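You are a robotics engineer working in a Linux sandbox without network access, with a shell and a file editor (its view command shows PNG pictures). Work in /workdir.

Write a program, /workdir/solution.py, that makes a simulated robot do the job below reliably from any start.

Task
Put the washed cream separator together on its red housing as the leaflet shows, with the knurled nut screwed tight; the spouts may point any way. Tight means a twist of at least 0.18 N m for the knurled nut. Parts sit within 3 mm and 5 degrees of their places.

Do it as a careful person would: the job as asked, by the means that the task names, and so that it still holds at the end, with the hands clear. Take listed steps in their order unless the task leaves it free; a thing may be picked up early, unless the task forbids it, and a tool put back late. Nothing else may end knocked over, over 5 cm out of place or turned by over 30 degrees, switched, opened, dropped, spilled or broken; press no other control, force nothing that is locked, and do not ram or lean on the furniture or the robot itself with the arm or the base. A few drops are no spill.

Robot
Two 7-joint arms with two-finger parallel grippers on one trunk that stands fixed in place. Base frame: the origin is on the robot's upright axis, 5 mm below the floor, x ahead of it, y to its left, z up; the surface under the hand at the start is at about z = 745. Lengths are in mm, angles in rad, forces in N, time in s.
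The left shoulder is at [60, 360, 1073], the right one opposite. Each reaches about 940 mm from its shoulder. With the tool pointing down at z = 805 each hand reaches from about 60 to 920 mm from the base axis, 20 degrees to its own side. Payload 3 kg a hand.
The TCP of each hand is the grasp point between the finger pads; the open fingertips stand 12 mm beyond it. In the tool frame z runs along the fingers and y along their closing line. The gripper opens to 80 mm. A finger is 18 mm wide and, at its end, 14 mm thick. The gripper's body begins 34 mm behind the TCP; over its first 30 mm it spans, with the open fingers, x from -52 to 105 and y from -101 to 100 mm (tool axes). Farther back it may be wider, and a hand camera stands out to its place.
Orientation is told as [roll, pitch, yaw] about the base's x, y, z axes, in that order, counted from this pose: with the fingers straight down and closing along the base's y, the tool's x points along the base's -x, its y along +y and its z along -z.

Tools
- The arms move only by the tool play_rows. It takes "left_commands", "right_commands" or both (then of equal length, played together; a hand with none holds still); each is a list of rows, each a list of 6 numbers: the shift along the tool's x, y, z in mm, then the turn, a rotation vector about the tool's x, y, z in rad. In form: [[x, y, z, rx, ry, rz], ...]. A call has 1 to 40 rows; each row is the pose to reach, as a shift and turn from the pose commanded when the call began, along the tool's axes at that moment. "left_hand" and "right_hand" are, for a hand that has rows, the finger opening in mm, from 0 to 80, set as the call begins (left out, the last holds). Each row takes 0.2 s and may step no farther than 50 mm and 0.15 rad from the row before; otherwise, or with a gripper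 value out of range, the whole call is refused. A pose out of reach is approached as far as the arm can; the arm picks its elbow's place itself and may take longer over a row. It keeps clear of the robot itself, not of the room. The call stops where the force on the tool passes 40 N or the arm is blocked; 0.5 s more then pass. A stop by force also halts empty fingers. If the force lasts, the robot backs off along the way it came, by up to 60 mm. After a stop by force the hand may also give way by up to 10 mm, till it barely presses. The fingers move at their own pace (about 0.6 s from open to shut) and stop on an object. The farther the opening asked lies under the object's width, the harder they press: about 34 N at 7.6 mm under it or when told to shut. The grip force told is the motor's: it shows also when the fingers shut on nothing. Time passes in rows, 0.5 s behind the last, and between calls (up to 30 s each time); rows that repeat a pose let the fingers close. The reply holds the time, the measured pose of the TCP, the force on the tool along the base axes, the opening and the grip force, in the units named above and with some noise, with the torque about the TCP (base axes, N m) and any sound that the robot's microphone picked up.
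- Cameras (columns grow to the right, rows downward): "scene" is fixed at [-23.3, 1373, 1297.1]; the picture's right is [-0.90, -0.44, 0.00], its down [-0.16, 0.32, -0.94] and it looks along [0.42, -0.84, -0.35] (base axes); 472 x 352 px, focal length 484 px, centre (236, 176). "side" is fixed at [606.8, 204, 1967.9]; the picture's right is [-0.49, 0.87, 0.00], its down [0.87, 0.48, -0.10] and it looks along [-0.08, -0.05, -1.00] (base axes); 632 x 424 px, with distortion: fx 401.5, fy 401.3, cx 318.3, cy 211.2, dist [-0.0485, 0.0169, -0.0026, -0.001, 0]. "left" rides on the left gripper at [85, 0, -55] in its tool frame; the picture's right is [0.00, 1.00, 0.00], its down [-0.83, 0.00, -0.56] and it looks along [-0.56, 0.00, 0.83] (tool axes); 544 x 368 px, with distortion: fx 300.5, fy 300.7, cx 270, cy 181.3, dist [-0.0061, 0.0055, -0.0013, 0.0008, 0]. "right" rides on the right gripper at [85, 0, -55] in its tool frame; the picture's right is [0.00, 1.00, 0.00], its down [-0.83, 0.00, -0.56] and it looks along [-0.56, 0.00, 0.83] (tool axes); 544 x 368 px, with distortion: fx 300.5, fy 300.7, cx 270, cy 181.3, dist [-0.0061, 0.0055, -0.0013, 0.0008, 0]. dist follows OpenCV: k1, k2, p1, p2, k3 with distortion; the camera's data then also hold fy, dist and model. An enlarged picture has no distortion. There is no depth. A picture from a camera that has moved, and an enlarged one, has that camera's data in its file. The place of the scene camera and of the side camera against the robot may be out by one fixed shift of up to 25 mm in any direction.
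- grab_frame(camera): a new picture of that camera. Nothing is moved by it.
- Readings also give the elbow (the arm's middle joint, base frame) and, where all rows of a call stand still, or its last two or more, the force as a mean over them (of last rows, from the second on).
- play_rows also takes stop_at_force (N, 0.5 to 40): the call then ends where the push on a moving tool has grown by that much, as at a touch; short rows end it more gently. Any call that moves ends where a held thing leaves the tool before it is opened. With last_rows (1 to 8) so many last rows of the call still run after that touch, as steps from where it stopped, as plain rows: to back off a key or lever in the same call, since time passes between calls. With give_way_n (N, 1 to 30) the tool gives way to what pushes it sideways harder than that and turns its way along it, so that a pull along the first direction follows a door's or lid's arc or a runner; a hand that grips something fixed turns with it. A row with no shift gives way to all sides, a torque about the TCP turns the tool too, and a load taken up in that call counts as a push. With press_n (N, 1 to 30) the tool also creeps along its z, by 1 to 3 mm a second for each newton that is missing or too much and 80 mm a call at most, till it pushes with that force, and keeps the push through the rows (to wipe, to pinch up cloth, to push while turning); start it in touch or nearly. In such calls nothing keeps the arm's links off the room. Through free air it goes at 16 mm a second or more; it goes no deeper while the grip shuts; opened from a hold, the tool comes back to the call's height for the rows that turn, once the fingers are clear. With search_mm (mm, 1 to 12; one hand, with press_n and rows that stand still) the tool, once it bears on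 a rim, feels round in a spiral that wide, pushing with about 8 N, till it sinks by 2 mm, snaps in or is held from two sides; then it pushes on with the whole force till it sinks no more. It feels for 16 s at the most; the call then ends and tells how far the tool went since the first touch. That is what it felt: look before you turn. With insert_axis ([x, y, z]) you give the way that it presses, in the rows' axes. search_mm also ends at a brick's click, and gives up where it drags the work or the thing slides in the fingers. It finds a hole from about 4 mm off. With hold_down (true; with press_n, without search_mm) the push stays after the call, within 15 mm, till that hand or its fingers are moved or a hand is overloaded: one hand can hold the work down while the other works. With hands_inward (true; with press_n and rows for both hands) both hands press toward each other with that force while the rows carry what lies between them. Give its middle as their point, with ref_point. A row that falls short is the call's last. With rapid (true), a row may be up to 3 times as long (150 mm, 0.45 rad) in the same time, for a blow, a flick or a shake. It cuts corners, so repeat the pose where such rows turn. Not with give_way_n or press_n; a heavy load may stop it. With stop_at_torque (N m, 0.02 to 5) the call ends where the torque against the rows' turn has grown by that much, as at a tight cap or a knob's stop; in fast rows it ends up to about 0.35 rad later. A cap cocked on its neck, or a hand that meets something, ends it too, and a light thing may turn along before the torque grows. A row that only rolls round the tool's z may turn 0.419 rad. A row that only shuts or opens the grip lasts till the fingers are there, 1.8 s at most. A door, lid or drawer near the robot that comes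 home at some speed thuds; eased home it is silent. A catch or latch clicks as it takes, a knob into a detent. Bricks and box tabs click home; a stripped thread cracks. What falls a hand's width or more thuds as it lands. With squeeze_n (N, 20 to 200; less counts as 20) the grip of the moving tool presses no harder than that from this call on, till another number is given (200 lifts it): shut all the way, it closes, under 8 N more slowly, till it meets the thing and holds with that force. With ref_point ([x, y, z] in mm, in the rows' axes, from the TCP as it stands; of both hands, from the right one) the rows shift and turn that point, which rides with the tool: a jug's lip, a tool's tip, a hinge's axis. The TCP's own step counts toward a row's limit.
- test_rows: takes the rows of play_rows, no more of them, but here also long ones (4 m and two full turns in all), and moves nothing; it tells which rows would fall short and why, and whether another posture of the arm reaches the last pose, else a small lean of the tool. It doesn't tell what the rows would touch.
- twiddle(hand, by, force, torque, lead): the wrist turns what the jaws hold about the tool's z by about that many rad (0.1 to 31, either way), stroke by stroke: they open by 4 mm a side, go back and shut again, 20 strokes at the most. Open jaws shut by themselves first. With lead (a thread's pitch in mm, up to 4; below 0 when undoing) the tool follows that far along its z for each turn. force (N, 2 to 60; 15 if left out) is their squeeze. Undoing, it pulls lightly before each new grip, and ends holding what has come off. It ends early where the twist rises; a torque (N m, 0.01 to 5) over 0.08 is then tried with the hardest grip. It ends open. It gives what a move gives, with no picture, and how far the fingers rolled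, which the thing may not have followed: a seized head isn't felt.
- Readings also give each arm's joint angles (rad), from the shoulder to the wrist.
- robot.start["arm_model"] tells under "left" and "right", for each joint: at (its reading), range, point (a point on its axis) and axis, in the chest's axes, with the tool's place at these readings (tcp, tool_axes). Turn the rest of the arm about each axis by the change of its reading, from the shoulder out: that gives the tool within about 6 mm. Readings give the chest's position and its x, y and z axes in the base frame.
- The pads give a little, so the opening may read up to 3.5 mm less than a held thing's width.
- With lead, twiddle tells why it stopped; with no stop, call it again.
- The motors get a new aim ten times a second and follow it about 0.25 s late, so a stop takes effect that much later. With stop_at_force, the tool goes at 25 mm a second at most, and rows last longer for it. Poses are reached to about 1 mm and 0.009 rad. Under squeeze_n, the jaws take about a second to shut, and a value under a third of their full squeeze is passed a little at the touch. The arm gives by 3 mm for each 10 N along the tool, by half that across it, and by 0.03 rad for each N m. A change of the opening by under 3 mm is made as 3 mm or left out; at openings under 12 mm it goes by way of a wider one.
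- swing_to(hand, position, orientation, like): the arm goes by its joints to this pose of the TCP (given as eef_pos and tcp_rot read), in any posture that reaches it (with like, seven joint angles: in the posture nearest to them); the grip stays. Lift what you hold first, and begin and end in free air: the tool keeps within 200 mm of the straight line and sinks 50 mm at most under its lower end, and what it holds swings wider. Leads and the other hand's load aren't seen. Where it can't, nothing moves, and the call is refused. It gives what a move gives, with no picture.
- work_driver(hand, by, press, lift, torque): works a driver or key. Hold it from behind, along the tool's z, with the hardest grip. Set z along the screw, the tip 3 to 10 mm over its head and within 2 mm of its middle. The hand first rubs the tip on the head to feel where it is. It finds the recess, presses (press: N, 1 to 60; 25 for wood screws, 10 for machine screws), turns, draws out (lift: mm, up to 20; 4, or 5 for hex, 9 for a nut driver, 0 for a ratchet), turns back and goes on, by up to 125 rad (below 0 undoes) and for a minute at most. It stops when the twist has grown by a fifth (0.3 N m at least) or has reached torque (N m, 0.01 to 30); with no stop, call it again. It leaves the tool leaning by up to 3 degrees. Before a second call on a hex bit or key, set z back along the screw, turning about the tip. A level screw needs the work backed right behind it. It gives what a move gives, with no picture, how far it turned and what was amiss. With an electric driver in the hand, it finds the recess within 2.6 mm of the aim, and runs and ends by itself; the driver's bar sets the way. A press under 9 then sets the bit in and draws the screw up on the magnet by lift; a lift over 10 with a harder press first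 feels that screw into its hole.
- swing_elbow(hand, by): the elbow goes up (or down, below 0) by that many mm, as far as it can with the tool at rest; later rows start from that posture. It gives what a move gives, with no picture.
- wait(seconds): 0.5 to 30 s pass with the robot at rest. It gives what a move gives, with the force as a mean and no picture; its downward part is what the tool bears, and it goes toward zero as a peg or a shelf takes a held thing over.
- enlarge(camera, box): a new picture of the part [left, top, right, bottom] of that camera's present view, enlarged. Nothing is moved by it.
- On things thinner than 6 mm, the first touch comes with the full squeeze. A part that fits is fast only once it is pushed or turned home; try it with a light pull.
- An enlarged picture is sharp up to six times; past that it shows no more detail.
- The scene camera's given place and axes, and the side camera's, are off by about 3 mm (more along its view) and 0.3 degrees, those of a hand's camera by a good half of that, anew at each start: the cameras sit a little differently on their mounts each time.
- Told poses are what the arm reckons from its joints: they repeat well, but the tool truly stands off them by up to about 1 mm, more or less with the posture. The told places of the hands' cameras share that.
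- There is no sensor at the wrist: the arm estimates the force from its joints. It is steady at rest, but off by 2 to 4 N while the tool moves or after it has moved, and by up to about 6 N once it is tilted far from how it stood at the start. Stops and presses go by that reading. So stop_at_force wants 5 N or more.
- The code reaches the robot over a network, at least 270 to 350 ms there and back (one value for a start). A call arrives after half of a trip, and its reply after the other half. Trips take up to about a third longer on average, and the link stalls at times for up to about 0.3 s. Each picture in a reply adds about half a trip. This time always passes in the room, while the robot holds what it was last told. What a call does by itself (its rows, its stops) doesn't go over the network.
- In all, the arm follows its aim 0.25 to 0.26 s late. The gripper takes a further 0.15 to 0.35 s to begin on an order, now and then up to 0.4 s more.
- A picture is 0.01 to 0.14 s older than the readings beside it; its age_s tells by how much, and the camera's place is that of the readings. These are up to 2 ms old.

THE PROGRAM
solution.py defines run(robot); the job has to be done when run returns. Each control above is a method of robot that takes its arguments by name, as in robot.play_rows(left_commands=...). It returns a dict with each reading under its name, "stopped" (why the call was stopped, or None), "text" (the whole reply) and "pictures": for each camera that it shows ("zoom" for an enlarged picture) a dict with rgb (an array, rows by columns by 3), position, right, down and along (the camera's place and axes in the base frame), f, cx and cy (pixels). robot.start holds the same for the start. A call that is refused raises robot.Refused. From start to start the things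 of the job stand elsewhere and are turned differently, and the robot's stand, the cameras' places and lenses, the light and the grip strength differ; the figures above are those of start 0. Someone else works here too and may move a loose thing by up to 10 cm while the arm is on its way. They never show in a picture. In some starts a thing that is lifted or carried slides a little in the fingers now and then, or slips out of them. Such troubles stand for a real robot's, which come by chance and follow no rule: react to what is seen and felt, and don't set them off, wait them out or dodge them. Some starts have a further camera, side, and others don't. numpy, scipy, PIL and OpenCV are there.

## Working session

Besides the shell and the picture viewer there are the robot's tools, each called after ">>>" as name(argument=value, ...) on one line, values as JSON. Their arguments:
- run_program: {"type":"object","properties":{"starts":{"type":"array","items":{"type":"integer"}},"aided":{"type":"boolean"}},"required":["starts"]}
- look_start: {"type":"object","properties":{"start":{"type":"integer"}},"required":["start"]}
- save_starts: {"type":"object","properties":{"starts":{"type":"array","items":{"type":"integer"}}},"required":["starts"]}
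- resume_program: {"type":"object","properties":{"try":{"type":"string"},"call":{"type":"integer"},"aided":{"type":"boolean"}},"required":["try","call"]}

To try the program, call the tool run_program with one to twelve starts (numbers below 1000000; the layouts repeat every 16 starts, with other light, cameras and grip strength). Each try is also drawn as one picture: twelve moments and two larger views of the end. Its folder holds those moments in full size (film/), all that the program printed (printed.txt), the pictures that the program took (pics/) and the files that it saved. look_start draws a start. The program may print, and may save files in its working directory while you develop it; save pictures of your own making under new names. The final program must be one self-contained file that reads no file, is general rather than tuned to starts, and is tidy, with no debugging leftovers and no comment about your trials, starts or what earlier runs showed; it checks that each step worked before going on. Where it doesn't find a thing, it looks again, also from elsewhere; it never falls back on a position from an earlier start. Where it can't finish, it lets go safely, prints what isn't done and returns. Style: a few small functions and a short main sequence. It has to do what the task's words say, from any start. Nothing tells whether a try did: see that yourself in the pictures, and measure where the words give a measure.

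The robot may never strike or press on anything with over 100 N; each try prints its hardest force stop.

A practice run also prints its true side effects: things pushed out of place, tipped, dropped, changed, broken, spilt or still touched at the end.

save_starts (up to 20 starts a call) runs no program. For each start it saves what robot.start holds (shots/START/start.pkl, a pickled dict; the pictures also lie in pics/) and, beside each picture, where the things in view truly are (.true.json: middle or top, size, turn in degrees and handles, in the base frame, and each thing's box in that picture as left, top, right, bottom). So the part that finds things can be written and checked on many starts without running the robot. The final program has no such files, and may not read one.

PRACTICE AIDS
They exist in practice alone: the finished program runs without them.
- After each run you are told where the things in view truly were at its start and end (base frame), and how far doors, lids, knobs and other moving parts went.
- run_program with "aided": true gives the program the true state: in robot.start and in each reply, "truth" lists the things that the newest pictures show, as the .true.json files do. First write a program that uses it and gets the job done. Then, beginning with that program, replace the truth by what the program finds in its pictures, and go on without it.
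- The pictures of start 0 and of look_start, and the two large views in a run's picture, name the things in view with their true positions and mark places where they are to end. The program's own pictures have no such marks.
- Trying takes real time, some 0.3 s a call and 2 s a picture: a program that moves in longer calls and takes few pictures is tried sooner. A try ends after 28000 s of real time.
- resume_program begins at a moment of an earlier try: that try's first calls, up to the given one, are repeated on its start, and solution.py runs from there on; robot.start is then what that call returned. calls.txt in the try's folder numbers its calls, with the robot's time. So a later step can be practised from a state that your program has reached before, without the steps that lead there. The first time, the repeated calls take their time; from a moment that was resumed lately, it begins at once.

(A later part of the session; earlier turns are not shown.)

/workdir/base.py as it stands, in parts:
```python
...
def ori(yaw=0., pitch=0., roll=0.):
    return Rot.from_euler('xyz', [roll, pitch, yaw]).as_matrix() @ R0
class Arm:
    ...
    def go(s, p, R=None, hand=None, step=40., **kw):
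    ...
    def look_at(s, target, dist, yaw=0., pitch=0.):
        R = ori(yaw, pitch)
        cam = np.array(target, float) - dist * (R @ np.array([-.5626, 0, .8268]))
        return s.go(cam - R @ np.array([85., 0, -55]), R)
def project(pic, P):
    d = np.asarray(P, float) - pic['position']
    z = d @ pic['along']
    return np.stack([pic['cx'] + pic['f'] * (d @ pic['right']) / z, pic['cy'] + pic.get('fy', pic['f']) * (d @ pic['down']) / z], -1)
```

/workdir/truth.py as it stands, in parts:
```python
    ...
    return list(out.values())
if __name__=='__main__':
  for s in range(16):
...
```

>>> run_program(starts=[0], aided=true)

```text
start 0: the program ran to its end; ended at 9 s after 14 calls; force stops 0; side effects: none; picture: runs/002_start0/film.png
truly, at the start (base frame, mm): bowl base middle [355.0, 213.0, 788.0], turned -92.0 degrees; rubber ring middle [713.0, 275.0, 759.0], turned -90.0 degrees; cone disc middle [417.0, 93.0, 754.0], turned 5.0 degrees; cone disc middle [545.0, -368.0, 754.0], turned 120.0 degrees; cone disc middle [365.0, -117.0, 754.0], turned -76.0 degrees; cone disc middle [359.0, -216.0, 754.0], turned -20.0 degrees; necked disc middle [374.0, -8.0, 761.0], turned 154.0 degrees; bowl hood middle [348.0, 665.0, 776.0], turned 97.0 degrees; skim milk spout middle [646.0, -44.0, 763.0], turned -87.0 degrees; cream spout middle [540.0, -139.0, 767.0], turned 94.0 degrees; float chamber middle [441.0, 362.0, 766.0], turned -64.0 degrees; float middle [455.0, 516.0, 759.0], turned 28.0 degrees; milk tank middle [715.0, 556.0, 804.0], turned 108.0 degrees; knurled nut middle [544.0, 51.0, 751.0], turned -90.0 degrees; leaflet middle [856.0, -161.0, 877.0], turned -96.0 degrees; ring rest middle [713.0, 275.0, 751.0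], turned 0.0 degrees
truly, at the end (base frame, mm): bowl base middle [355.0, 213.0, 788.0], turned -92.0 degrees; rubber ring middle [713.0, 275.0, 759.0], turned -90.0 degrees; cone disc middle [417.0, 93.0, 754.0], turned 5.0 degrees; cone disc middle [545.0, -368.0, 754.0], turned 120.0 degrees; cone disc middle [365.0, -117.0, 754.0], turned -76.0 degrees; cone disc middle [359.0, -216.0, 754.0], turned -20.0 degrees; necked disc middle [374.0, -8.0, 761.0], turned 154.0 degrees; bowl hood middle [348.0, 665.0, 776.0], turned 97.0 degrees; skim milk spout middle [646.0, -44.0, 763.0], turned -87.0 degrees; cream spout middle [540.0, -139.0, 767.0], turned 94.0 degrees; float chamber middle [441.0, 362.0, 766.0], turned -64.0 degrees; float middle [455.0, 516.0, 759.0], turned 28.0 degrees; milk tank middle [715.0, 556.0, 804.0], turned 108.0 degrees; knurled nut middle [544.0, 51.0, 751.0], turned -90.0 degrees; ring rest middle [713.0, 275.0, 751.0], turned 0.0 degrees; leaflet middle [856.0, -161.0, 877.0], turned -96.0 degrees
t by 643.0 mm and 0.0 rad; no clear posture reaches the last pose from here)', 'right hand would fall short': 'row 2 (row 2: the arm is stretched; short by 643.0 mm and 0.0 rad; no clear posture reaches the last pose from here)', 'truth': [{'name': 'bowl base', 'centre': [355.0, 213.0, 788.0], 'size': [76.0, 76.0, 86.0], 'yaw': -92.0, 'tilt': 0, 'foot_top_z': [745.0, 831.0]}, {'name': 'rubber ring', 'centre': [713.0, 275.0, 759.0], 'size': [68.0, 68.0, 4.0], 'yaw': -90.0, 'tilt': 0, 'foot_top_z': [757.0, 761.0]}, {'name': 'cone disc', 'centre': [417.0, 93.0, 754.0], 'size': [57.0, 57.0, 19.0], 'yaw': 5.0, 'tilt': 0, 'foot_top_z': [745.0, 764.0]}, {'name': 'cone disc', 'centre': [545.0, -368.0, 754.0], 'size': [57.0, 57.0, 19.0], 'yaw':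 120.0, 'tilt': 0, 'foot_top_z': [745.0, 764.0]}, {'name': 'cone disc', 'centre': [365.0, -117.0, 754.0], 'size': [57.0, 57.0, 19.0], 'yaw': -76.0, 'tilt': 0, 'foot_top_z': [745.0, 764.0]}, {'name': 'cone disc', 'centre': [359.0, -216.0, 754.0], 'size': [57.0, 57.0, 19.0], 'yaw': -20.0, 'tilt': 0, 'foot_top_z': [745.0, 764.0]}, {'name': 'necked disc', 'centre': [374.0, -8.0, 761.0], 'size': [57.0, 57.0, 33.0], 'yaw': 154.0, 'tilt': 0, 'foot_top_z': [745.0, 778.0]}, {'name': 'bowl hood', 'centre': [348.0, 665.0, 776.0], 'size': [68.0, 68.0, 62.0], 'yaw': 97.0, 'tilt': 0, 'foot_top_z': [745.0, 807.0]}, {'name': 'skim milk spout', 'centre': [646.0, -44.0, 763.0], 'size': [204.0, 116.0, 37.0], 'yaw': -87.0, 'tilt': 0, 'foot_top_z': [745.0, 782.0]}, {'name': 'cream spout', 'centre': [540.0, -139.0, 767.0], 'size': [204.0, 116.0, 45.0], 'yaw': 94.0, 'tilt': 0, 'foot_top_z': [745.0, 790.0]}, {'name': 'float chamber', 'centre': [441.0, 362.0, 766.0], 'size': [116.0, 116.0, 43.0], 'yaw': -64.0, 'tilt': 0, 'foot_top_z': [745.0, 788.0]}, {'name': 'float', 'centre': [455.0, 516.0, 759.0], 'size': [52.0, 52.0, 29.0], 'yaw': 28.0, 'tilt': 0, 'foot_top_z': [745.0, 774.0]}, {'name': 'milk tank', 'centre': [715.0, 556.0, 804.0], 'size': [231.0, 231.0, 118.0], 'yaw': 108.0, 'tilt': 0, 'foot_top_z': [745.0, 863.0]}, {'name': 'knurled nut', 'centre': [544.0, 51.0, 751.0], 'size': [33.0, 33.0, 12.0], 'yaw': -90.0, 'tilt': 0, 'foot_top_z': [745.0, 757.0]}, {'name': 'ring rest', 'centre': [713.0, 275.0, 751.0], 'size': [90.0, 22.0, 12.0], 'yaw': 0.0, 'tilt': 0, 'foot_top_z': [745.0, 757.0]}, {'name': 'leaflet', 'centre': [856.0, -161.0, 877.0], 'size': [420.0, 193.0, 265.0], 'yaw': -96.0, 'tilt': 0, 'foot_top_z': [745.0, 1010.0]}], 'pictures': {}}
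```

```bash
cd /workdir; ls runs/002_start0 runs/002_start0/pics; cut -c1-600 runs/002_start0/printed.txt; cat runs/002_start0/calls.txt | cut -c1-200
```

```text
runs/002_start0:
calls.txt
film
film.png
pics
printed.txt
solution.py

runs/002_start0/pics:
000_left.json
000_left.png
000_right.json
000_right.png
000_scene.json
000_scene.png
000_side.json
000_side.png
002_right.json
002_right.png
003_zoom.json
003_zoom.png
004_zoom.json
004_zoom.png
005_zoom.json
005_zoom.png
006_zoom.json
006_zoom.png
007_zoom.json
007_zoom.png
008_zoom.json
008_zoom.png
010_zoom.json
010_zoom.png
011_zoom.json
011_zoom.png
012_zoom.json
012_zoom.png
013_zoom.json
013_zoom.png
014_zoom.json
014_zoom.png
['Refused', '_answer', '_n', 'start']
right go [ 599.5 -161.  1118.5] -> [ 599.8 -161.1 1118.9] [0.002, -0.354, -0.002] F [ 0.9 -0.7  0.8] op 80.1 t 1.3 None []
time_s: 1.3
left_eef_pos: [500.4, 260.4, 1040.6]
left_tcp_rot: [0.0, 0.0, -0.001]
left_contact_force: [0.8, 0.1, 0.3]
left_ft_torque: [-0.04, 0.11, -0.07]
left_opening: 80.1
left_finger_force: 0.1
left_joint angles: [0.117, -0.253, 0.103, 2.431, 0.031, 0.963, 0.197]
left_elbow: [59.0, 351.9, 1399.2]
right_eef_pos: [599.8, -161.1, 1118.9]
right_tcp_rot: [0.002, -0.354, -0.002]
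right_contact_force: [0.9, -0.7, 0.8]
right_ft_torque: [-0.11, 0.08, 0.32]
right_opening: 80.1
right_finger_force: 0.1
right_joint angles: [0.234, -0.108, 0.141, 2.173, -0.164, 0.75, 0.48]
right_elbow: [103.1, -337.9, 1396.1]
right joints allow a turn about the tool's z of: [1.571, -4.189]
chest position: [0.1, -0.1, 1073.0]
chest axes: [[1.0, 0.0, -0.0001], [0.0, 1.0, 0.0001], [0.0001, -0.0001, 1.0]]
taken dict_keys(['stopped', 'text', 'taken', 'truth', 'pictures'])
4.11 times; it has an f, cx and cy of its own {'position': array([ 500.9, -161.2, 1141.3]), 'right': array([4.0e-04, 1.0e+00, 2.5e-03]), 'down': array([ 0.5825, -0.0022,  0.8128]), 'along': array([ 0.8128,  0.0011, -0.5825]), 'f': 1234.8, 'cx': -190.8, 'cy': -118.0, 'age_s': 0.032, 'rgb': (371, 544, 3)}
1.37 times; it has an f, cx and cy of its own {'position': array([ 500.9, -161.2, 1141.3]), 'right': array([4.0e-04, 1.0e+00, 2.5e-03]), 'down': array([ 0.5825, -0.0022,  0.8128]), 'along': array([ 0.8128,  0.0011, -0.5825]), 'f': 412.2, 'cx': 272.3, 'cy': 179.9, 'age_s': 0.022, 'rgb': (371, 544, 3)}
1.00 times; it has an f, cx and cy of its own {'position': array([ 500.9, -161.2, 1141.3]), 'right': array([5.0e-04, 1.0e+00, 2.5e-03]), 'down': array([ 0.5825, -0.0022,  0.8128]), 'along': array([ 0.8128,  0.0011, -0.5825]), 'f': 300.1, 'cx': 270.5, 'cy': 182.2, 'age_s': 0.033, 'rgb': (371, 544, 3)}
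{'stopped': None, 'text': 'right hand would fall short: row 2 (row 2: the arm is stretched; short by 643.0 mm and 0.0 rad; no clear posture reaches the last pose from here)', 'right hand would fall short': 'row 2 (row 2: the arm is stretched; short by 643.0 mm and 0.0 rad; no clear posture reaches the last pose from here)', 'truth': [{'name': 'bowl base', 'centre': [355.0, 213.0, 788.0], 'size': [76.0, 76.0, 86.0], 'yaw': -92.0, 'tilt': 0, 'foot_top_z': [745.0, 831.0]}, {'name': 'rubber ring', 'centre': [713.0, 275.0, 759.0], 'size': [68.0, 68.0, 4.0], 'yaw': -90.0, 'tilt': 0, 'foot_top_z': [7
1 1.3 s play_rows
2 1.7 s grab_frame
3 2.3 s enlarge
4 2.9 s enlarge
5 3.5 s enlarge
6 4.0 s enlarge
7 4.6 s enlarge
8 5.2 s enlarge
9 5.7 s enlarge
10 6.3 s enlarge
11 6.9 s enlarge
12 7.5 s enlarge
13 8.1 s enlarge
14 8.7 s test_rows
```

```bash
cd /workdir && python3 -c "
import cv2,json,glob,numpy as np
F=1500
can=np.zeros((1400,1900,3),np.uint8)
for f in ['runs/002_start0/pics/013_zoom.png']+sorted(glob.glob('runs/002_start0/pics/*zoom.png'))[:9]:
    j=json.load(open(f[:-3]+'json')); im=cv2.imread(f); s=F/j['f']
    M=np.array([[s,0,950-s*j['cx']],[0,s,700-s*j['cy']]])
    w=cv2.warpAffine(im,M,(1900,1400),flags=cv2.INTER_CUBIC); m=cv2.warpAffine(np.ones(im.shape[:2],np.uint8),M,(1900,1400),flags=0)
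    m=cv2.erode(m,np.ones((5,5)))
    can[m>0]=w[m>0]
cv2.imwrite('pics/leaflet.png',can[::-1,::-1])
"
```

```text
(no output)
```

View /workdir/pics/leaflet.png

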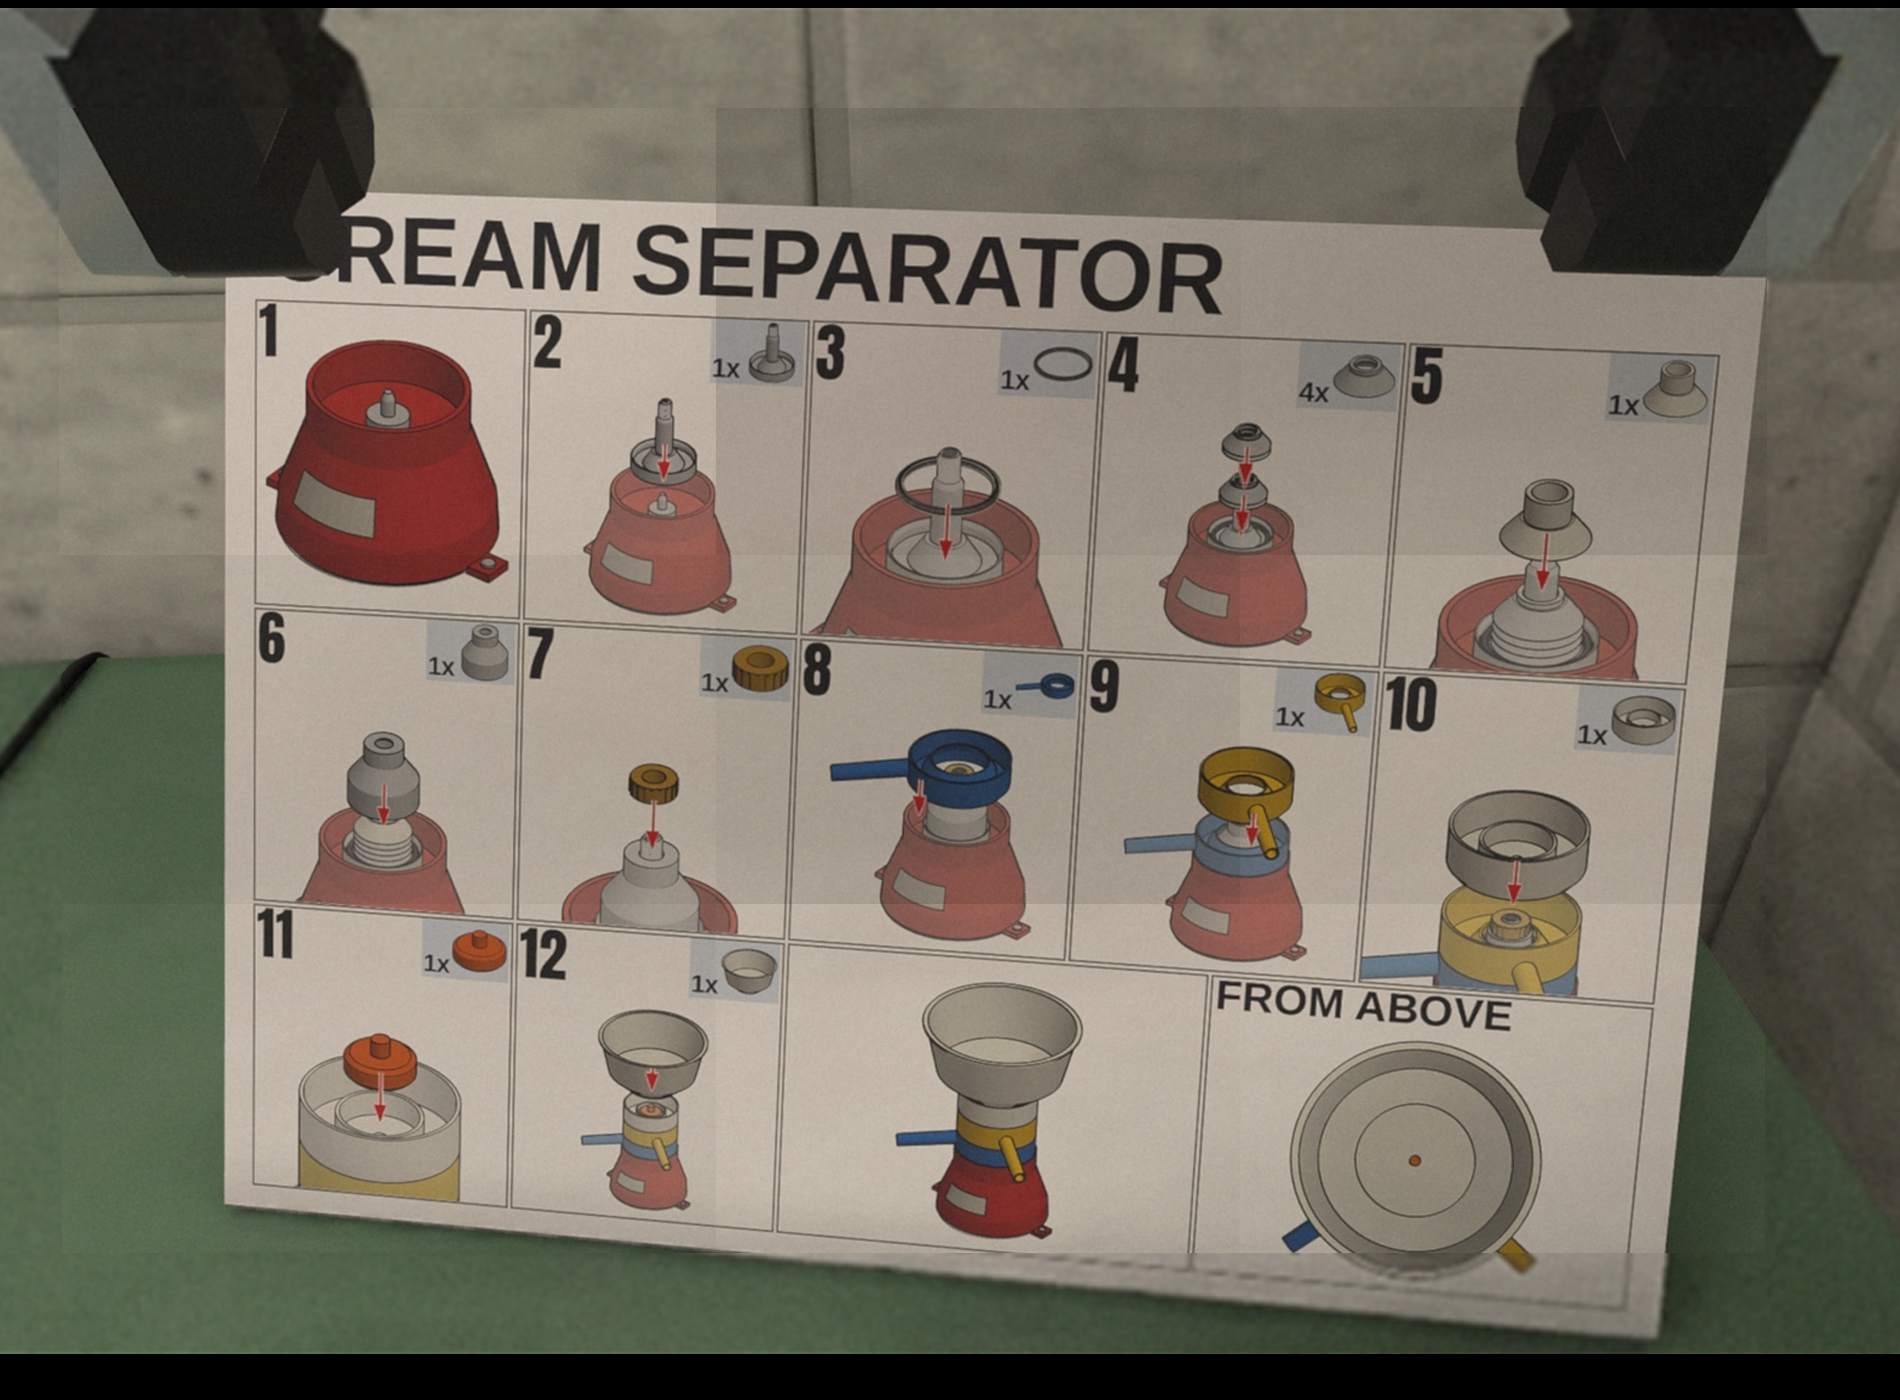

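```bash
cd /workdir && cat >> base.py <<'E'
def campic(arm):
    R = arm.R
    return dict(position=arm.p + R @ [85., 0, -55], right=R @ [0, 1., 0], down=R @ [-.8268, 0, -.5626], along=R @ [-.5626, 0, .8268], f=300.5, cx=270., cy=181.3)
def zoom(arm, P, rad, name=None):
    pic = campic(arm)
    u, v = project(pic, P)
    h = rad * 300 / ((np.array(P) - pic['position']) @ pic['along'])
    w = h * 544 / 368
    rep = arm.r.enlarge(camera=arm.side, box=[int(max(0, u - w)), int(max(0, v - h)), int(min(544, u + w)), int(min(368, v + h))])
    pic = rep['pictures']['zoom']
    if name:
        pickle.dump(pic, open(name + '.pkl', 'wb'))
    return pic
E
cat base.py > solution.py; cat >> solution.py <<'E'
def run(robot):
    R = Arm(robot, 'right'); L = Arm(robot,'left')
    R.go([500,-350,1100],ori())
    items=[(L,'housing',[560,190,860],90),(L,'base',[355,213,788],55),(L,'ring',[713,275,759],50),(L,'chamber',[441,362,766],70),(L,'float',[455,516,759],35),(L,'hood',[348,665,776],50),(L,'tank',[715,556,804],135),
      (R,'disc',[365,-117,754],38),(R,'necked',[374,-8,761],38),(R,'nut',[544,51,751],25),(R,'blue',[644,0,763],80),(R,'yellow',[543,-183,767],80)]
    for A,n,P,rad in items:
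        if n=='disc': L.go([450,500,1150],ori())
        d = 400 if n=='tank' else 300
        A.look_at(P,d,0,0.55); zoom(A,P,rad,n+'_a')
        A.look_at(P,d+30,0,0); zoom(A,P,rad,n+'_b')
    # low views
    R.go([450,-400,1100],ori())
    for n,P,rad,d,yaw in [('yellow',[543,-183,767],80,450,1.2),('disc',[365,-117,754],38,450,1.4),('necked',[374,-8,761],38,450,1.4),('base',[355,213,788],55,450,1.4),('nut',[544,51,751],25,450,1.0),('blue',[644,0,763],80,450,1.0),('housing',[560,190,830],110,400,1.0)]:
        R.look_at(P,d,yaw,-0.5); zoom(R,P,rad,n+'_c')
    R.go([450,-400,1100],ori())
    L.go([400,600,1100],ori(-1.2))
    for n,P,rad,d,yaw in [('chamber',[441,362,766],70,450,-1.3),('float',[455,516,759],35,450,-1.0),('hood',[348,665,776],50,420,-1.3),('tank',[715,556,804],135,500,-0.6)]:
        L.look_at(P,d,yaw,-0.5 if n!='tank' else -0.7); zoom(L,P,rad,n+'_c')
E
```

```text
(no output)
```

>>> run_program(starts=[0], aided=true)

```text
start 0: the program ran to its end; ended at 107 s after 75 calls; force stops 0; side effects: none; picture: runs/003_start0/film.png
truly, at the start (base frame, mm): bowl base middle [355.0, 213.0, 788.0], turned -92.0 degrees; rubber ring middle [713.0, 275.0, 759.0], turned -90.0 degrees; cone disc middle [417.0, 93.0, 754.0], turned 5.0 degrees; cone disc middle [545.0, -368.0, 754.0], turned 120.0 degrees; cone disc middle [365.0, -117.0, 754.0], turned -76.0 degrees; cone disc middle [359.0, -216.0, 754.0], turned -20.0 degrees; necked disc middle [374.0, -8.0, 761.0], turned 154.0 degrees; bowl hood middle [348.0, 665.0, 776.0], turned 97.0 degrees; skim milk spout middle [646.0, -44.0, 763.0], turned -87.0 degrees; cream spout middle [540.0, -139.0, 767.0], turned 94.0 degrees; float chamber middle [441.0, 362.0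, 766.0], turned -64.0 degrees; float middle [455.0, 516.0, 759.0], turned 28.0 degrees; milk tank middle [715.0, 556.0, 804.0], turned 108.0 degrees; knurled nut middle [544.0, 51.0, 751.0], turned -90.0 degrees; leaflet middle [856.0, -161.0, 877.0], turned -96.0 degrees; ring rest middle [713.0, 275.0, 751.0], turned 0.0 degrees
truly, at the end (base frame, mm): bowl base middle [355.0, 213.0, 788.0], turned -92.0 degrees; rubber ring middle [713.0, 275.0, 759.0], turned -90.0 degrees; cone disc middle [417.0, 93.0, 754.0], turned 5.0 degrees; cone disc middle [545.0, -368.0, 754.0], turned 120.0 degrees; cone disc middle [365.0, -117.0, 754.0], turned -76.0 degrees; cone disc middle [359.0, -216.0, 754.0], turned -20.0 degrees; necked disc middle [374.0, -8.0, 761.0], turned 154.0 degrees; bowl hood middle [348.0, 665.0, 776.0], turned 97.0 degrees; skim milk spout middle [646.0, -44.0, 763.0], turned -87.0 degrees; cream spout middle [540.0, -139.0, 767.0], turned 94.0 degrees; float chamber middle [441.0, 362.0, 766.0], turned -64.0 degrees; float middle [455.0, 516.0, 759.0], turned 28.0 degrees; milk tank middle [715.0, 556.0, 804.0], turned 108.0 degrees; knurled nut middle [544.0, 51.0, 751.0], turned -90.0 degrees
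, 0.0] F [ 1.3 -2.2  0.5] op 80.1 t 61.6 None []
right go [673.5   0.  971.4] -> [657.3   3.8 970.6] [-0.001, 0.511, 0.005] F [ 0.5 -2.4 -0.3] op 80.1 t 64.5 None []
right go [543.3   0.  980.8] -> [544.8   1.1 980.2] [-0.005, 0.004, -0.007] F [ 0.3 -0.6  1.1] op 80.1 t 68.0 None []
right go [ 572.5 -183.   975.4] -> [ 571.9 -182.7  976. ] [0.003, 0.545, 0.003] F [ 0.2 -2.6  0.9] op 80.1 t 70.6 None []
right go [ 442.3 -183.   984.8] -> [ 442.6 -184.7  985.7] [0.001, 0.004, -0.002] F [ 1.  -0.7  0.7] op 80.1 t 73.7 None []
right go [ 450 -400 1100] -> [ 450.9 -398.8 1099.8] [-0.003, 0.0, 0.0] F [ 1.6 -0.5  0.6] op 80.1 t 77.3 None []
right go [ 434.4 -462.2  964.6] -> [ 434.3 -462.3  964.7] [-0.003, -0.501, 1.206] F [ 1.7 -2.6  0.9] op 80.1 t 80.2 None []
right go [ 314.1 -412.2  951.6] -> [ 314.1 -412.5  951.8] [0.0, -0.504, 1.392] F [ 2.2 -1.3  1.6] op 80.1 t 83.0 None []
right go [ 323.1 -303.2  958.6] -> [ 317.3 -373.1  954.4] [0.0, -0.503, 1.403] F [ 1.8 -2.6  0.9] op 80.1 t 84.8 None []
right go [304.1 -82.2 985.6] -> [ 317.1 -373.1  954.3] [0.0, -0.503, 1.403] F [ 1.9 -2.5  0.4] op 80.1 t 86.5 None []
right go [ 382.1 -201.1  948.6] -> [ 317.1 -373.1  954.3] [0.0, -0.503, 1.403] F [ 1.9 -2.5  0.4] op 80.1 t 88.1 None []
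right go [ 482.1 -252.1  960.6] -> [ 329.5 -364.1  955.3] [0.005, -0.508, 1.361] F [ 1.9 -3.2  0.7] op 80.1 t 90.0 stopped in row 2 (right hand): the arm was blocked; the commanded pose is now the measured one []
right go [ 422.2  -24.6 1004.8] -> [ 329.9 -363.2  956.5] [0.004, -0.513, 1.356] F [ 2.5 -2.5  0.5] op 80.1 t 91.8 stopped in row 2 (right hand): the arm was blocked (forearm on something outside); the commanded pose is now the measured one []
right go [ 450 -400 1100] -> [ 331.1 -364.   957.1] [0.005, -0.511, 1.34] F [ 2.9 -1.6  0.2] op 80.1 t 93.5 stopped in row 2 (right hand): the arm was blocked; the commanded pose is now the measured one []
left go [ 400  600 1100] -> [ 400.6  598.3 1100.4] [-0.001, -0.004, -1.199] F [ 0.  -1.7  0. ] op 80.1 t 96.5 None []
left go [360.9 650.7 963.6] -> [360.7 651.6 964.8] [-0.002, -0.498, -1.3] F [ 0.  -0.3  0.8] op 80.1 t 98.2 None []
left go [293.1 768.1 956.6] -> [292.3 768.4 956.3] [-0.005, -0.499, -0.995] F [-0.1  0.1  0.2] op 80.1 t 100.5 None []
left go [275.  927.9 959.9] -> [275.9 927.6 959.9] [0.004, -0.496, -1.309] F [ 0.7 -1.4  0.6] op 80.1 t 103.1 None []
left go [400.5 771.1 951.7] -> [401.1 771.1 951.8] [-0.005, -0.703, -0.588] F [-0.5  0.9  0.3] op 80.1 t 105.9 None []
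```

```bash
cd /workdir; cat runs/003_start0/printed.txt | head -24; cat > mont.py <<'E'
import sys,pickle,cv2,numpy as np
def load(f):
    if f.endswith('.pkl'): return np.ascontiguousarray(pickle.load(open(f,'rb'))['rgb'][:,:,::-1])
    return cv2.imread(f)
def mont(fs,out,cols=3,flip=True,w=544,h=368,names=None):
    rows=(len(fs)+cols-1)//cols
    can=np.zeros((rows*h,cols*w,3),np.uint8)
    for i,f in enumerate(fs):
        im=load(f) if isinstance(f,str) else f
        if flip: im=im[::-1,::-1]
        s=min(w/im.shape[1],h/im.shape[0])
        im=cv2.resize(im,(int(im.shape[1]*s),int(im.shape[0]*s)),interpolation=cv2.INTER_AREA if s<1 else cv2.INTER_CUBIC)
        t=names[i] if names else (f.split('/')[-1] if isinstance(f,str) else '')
        cv2.putText(im,t,(3,14),0,.5,(0,255,255),1)
        can[i//cols*h:i//cols*h+im.shape[0],i%cols*w:i%cols*w+im.shape[1]]=im
    cv2.imwrite(out,can)
if __name__=='__main__':
    mont(sys.argv[3:],sys.argv[1],int(sys.argv[2]))
E
d=runs/003_start0; python3 mont.py pics/m1.png 3 $d/{housing,base,ring}_a.pkl $d/{housing,base,ring}_b.pkl $d/{disc,necked,nut}_a.pkl $d/{disc,necked,nut}_b.pkl;  python3 mont.py pics/m2.png 3 $d/{chamber,float,hood,tank,yellow}_{a,b,c}.pkl
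```

```text
right go [ 500 -350 1100] -> [ 499.1 -350.1 1099.3] [0.002, -0.004, 0.002] F [ 1.4 -1.4  1. ] op 80.1 t 1.7 None []
left go [ 589.5  190.  1068.4] -> [ 588.9  190.8 1068. ] [0.0, 0.552, -0.002] F [-0.4 -0.1  1.3] op 80.1 t 4.2 None []
left go [ 459.3  190.  1077.8] -> [ 460.5  187.7 1076.8] [0.0, 0.002, 0.004] F [ 0.2 -1.1 -0.5] op 80.1 t 7.2 None []
left go [384.5 213.  996.4] -> [384.6 213.3 997.1] [0.002, 0.545, -0.002] F [ 0.8  0.8 -0.1] op 80.1 t 9.6 None []
left go [ 254.3  213.  1005.8] -> [ 254.   213.2 1006.1] [0.001, 0.0, 0.005] F [-1.1 -1.4 -0.5] op 80.1 t 12.1 None []
left go [742.5 275.  967.4] -> [733.7 271.5 967.5] [-0.006, 0.539, -0.004] F [1.4 0.2 0.1] op 80.1 t 16.9 None []
left go [612.3 275.  976.8] -> [612.7 275.7 977. ] [0.005, -0.004, -0.003] F [ 0.3 -0.5 -0.7] op 80.1 t 19.9 None []
left go [470.5 362.  974.4] -> [470.3 361.9 974.6] [-0.005, 0.55, -0.005] F [ 2.8 -0.1  0.9] op 80.1 t 22.4 None []
left go [340.3 362.  983.8] -> [340.8 361.7 983.8] [0.004, 0.002, 0.002] F [ 0.1 -1.9 -2.1] op 80.1 t 24.9 None []
left go [484.5 516.  967.4] -> [483.3 516.1 967.8] [-0.002, 0.551, -0.002] F [ 0.5 -0.6 -0.6] op 80.1 t 28.4 None []
left go [354.3 516.  976.8] -> [354.  515.7 976.8] [0.002, 0.001, -0.002] F [-0.5 -1.4  0.1] op 80.1 t 31.6 None []
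left go [377.5 665.  984.4] -> [378.  665.8 984.2] [-0.005, 0.546, 0.003] F [ 0.7 -0.5  0.7] op 80.1 t 34.1 None []
left go [247.3 665.  993.8] -> [246.9 665.1 994.8] [-0.002, 0.007, -0.005] F [-0.1 -0.9 -0.5] op 80.1 t 36.5 None []
left go [ 739.7  556.  1112.3] -> [ 687.3  567.7 1099.7] [0.005, 0.491, 0.005] F [ 0.5  0.  -0.3] op 80.1 t 40.8 None []
left go [ 558.1  556.  1104.5] -> [ 557.7  556.7 1102.8] [-0.002, 0.002, 0.0] F [ 0.9 -1.5 -0.9] op 80.1 t 43.8 None []
left go [ 450  500 1150] -> [ 449.5  500.  1150.8] [0.002, -0.004, -0.002] F [ 1.1 -2.2 -0.2] op 80.1 t 46.1 None []
right go [ 394.5 -117.   962.4] -> [ 395.3 -116.9  963. ] [-0.005, 0.555, -0.003] F [-0.4 -2.4  0.8] op 80.1 t 48.6 None []
right go [ 264.3 -117.   971.8] -> [ 263.9 -117.1  972. ] [0.0, -0.005, 0.0] F [-0.4 -1.1  1.8] op 80.1 t 51.2 None []
right go [403.5  -8.  969.4] -> [403.5  -8.  969.4] [0.002, 0.555, -0.004] F [ 0.9 -2.4  0.8] op 80.1 t 53.8 None []
right go [273.3  -8.  978.8] -> [274.1  -9.2 977.7] [-0.002, -0.009, 0.0] F [ 2.1 -1.5 -0.1] op 80.1 t 56.1 None []
right go [573.5  51.  959.4] -> [573.4  52.6 957.9] [0.003, 0.559, 0.003] F [ 0.5 -1.7  0. ] op 80.1 t 59.2 None []
right go [443.3  51.  968.8] -> [443.1  50.5 968.4] [0.003, -0.002, 0.0] F [ 1.3 -2.2  0.5] op 80.1 t 61.6 None []
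right go [673.5   0.  971.4] -> [657.3   3.8 970.6] [-0.001, 0.511, 0.005] F [ 0.5 -2.4 -0.3] op 80.1 t 64.5 None []
right go [543.3   0.  980.8] -> [544.8   1.1 980.2] [-0.005, 0.004, -0.007] F [ 0.3 -0.6  1.1] op 80.1 t 68.0 None []
```

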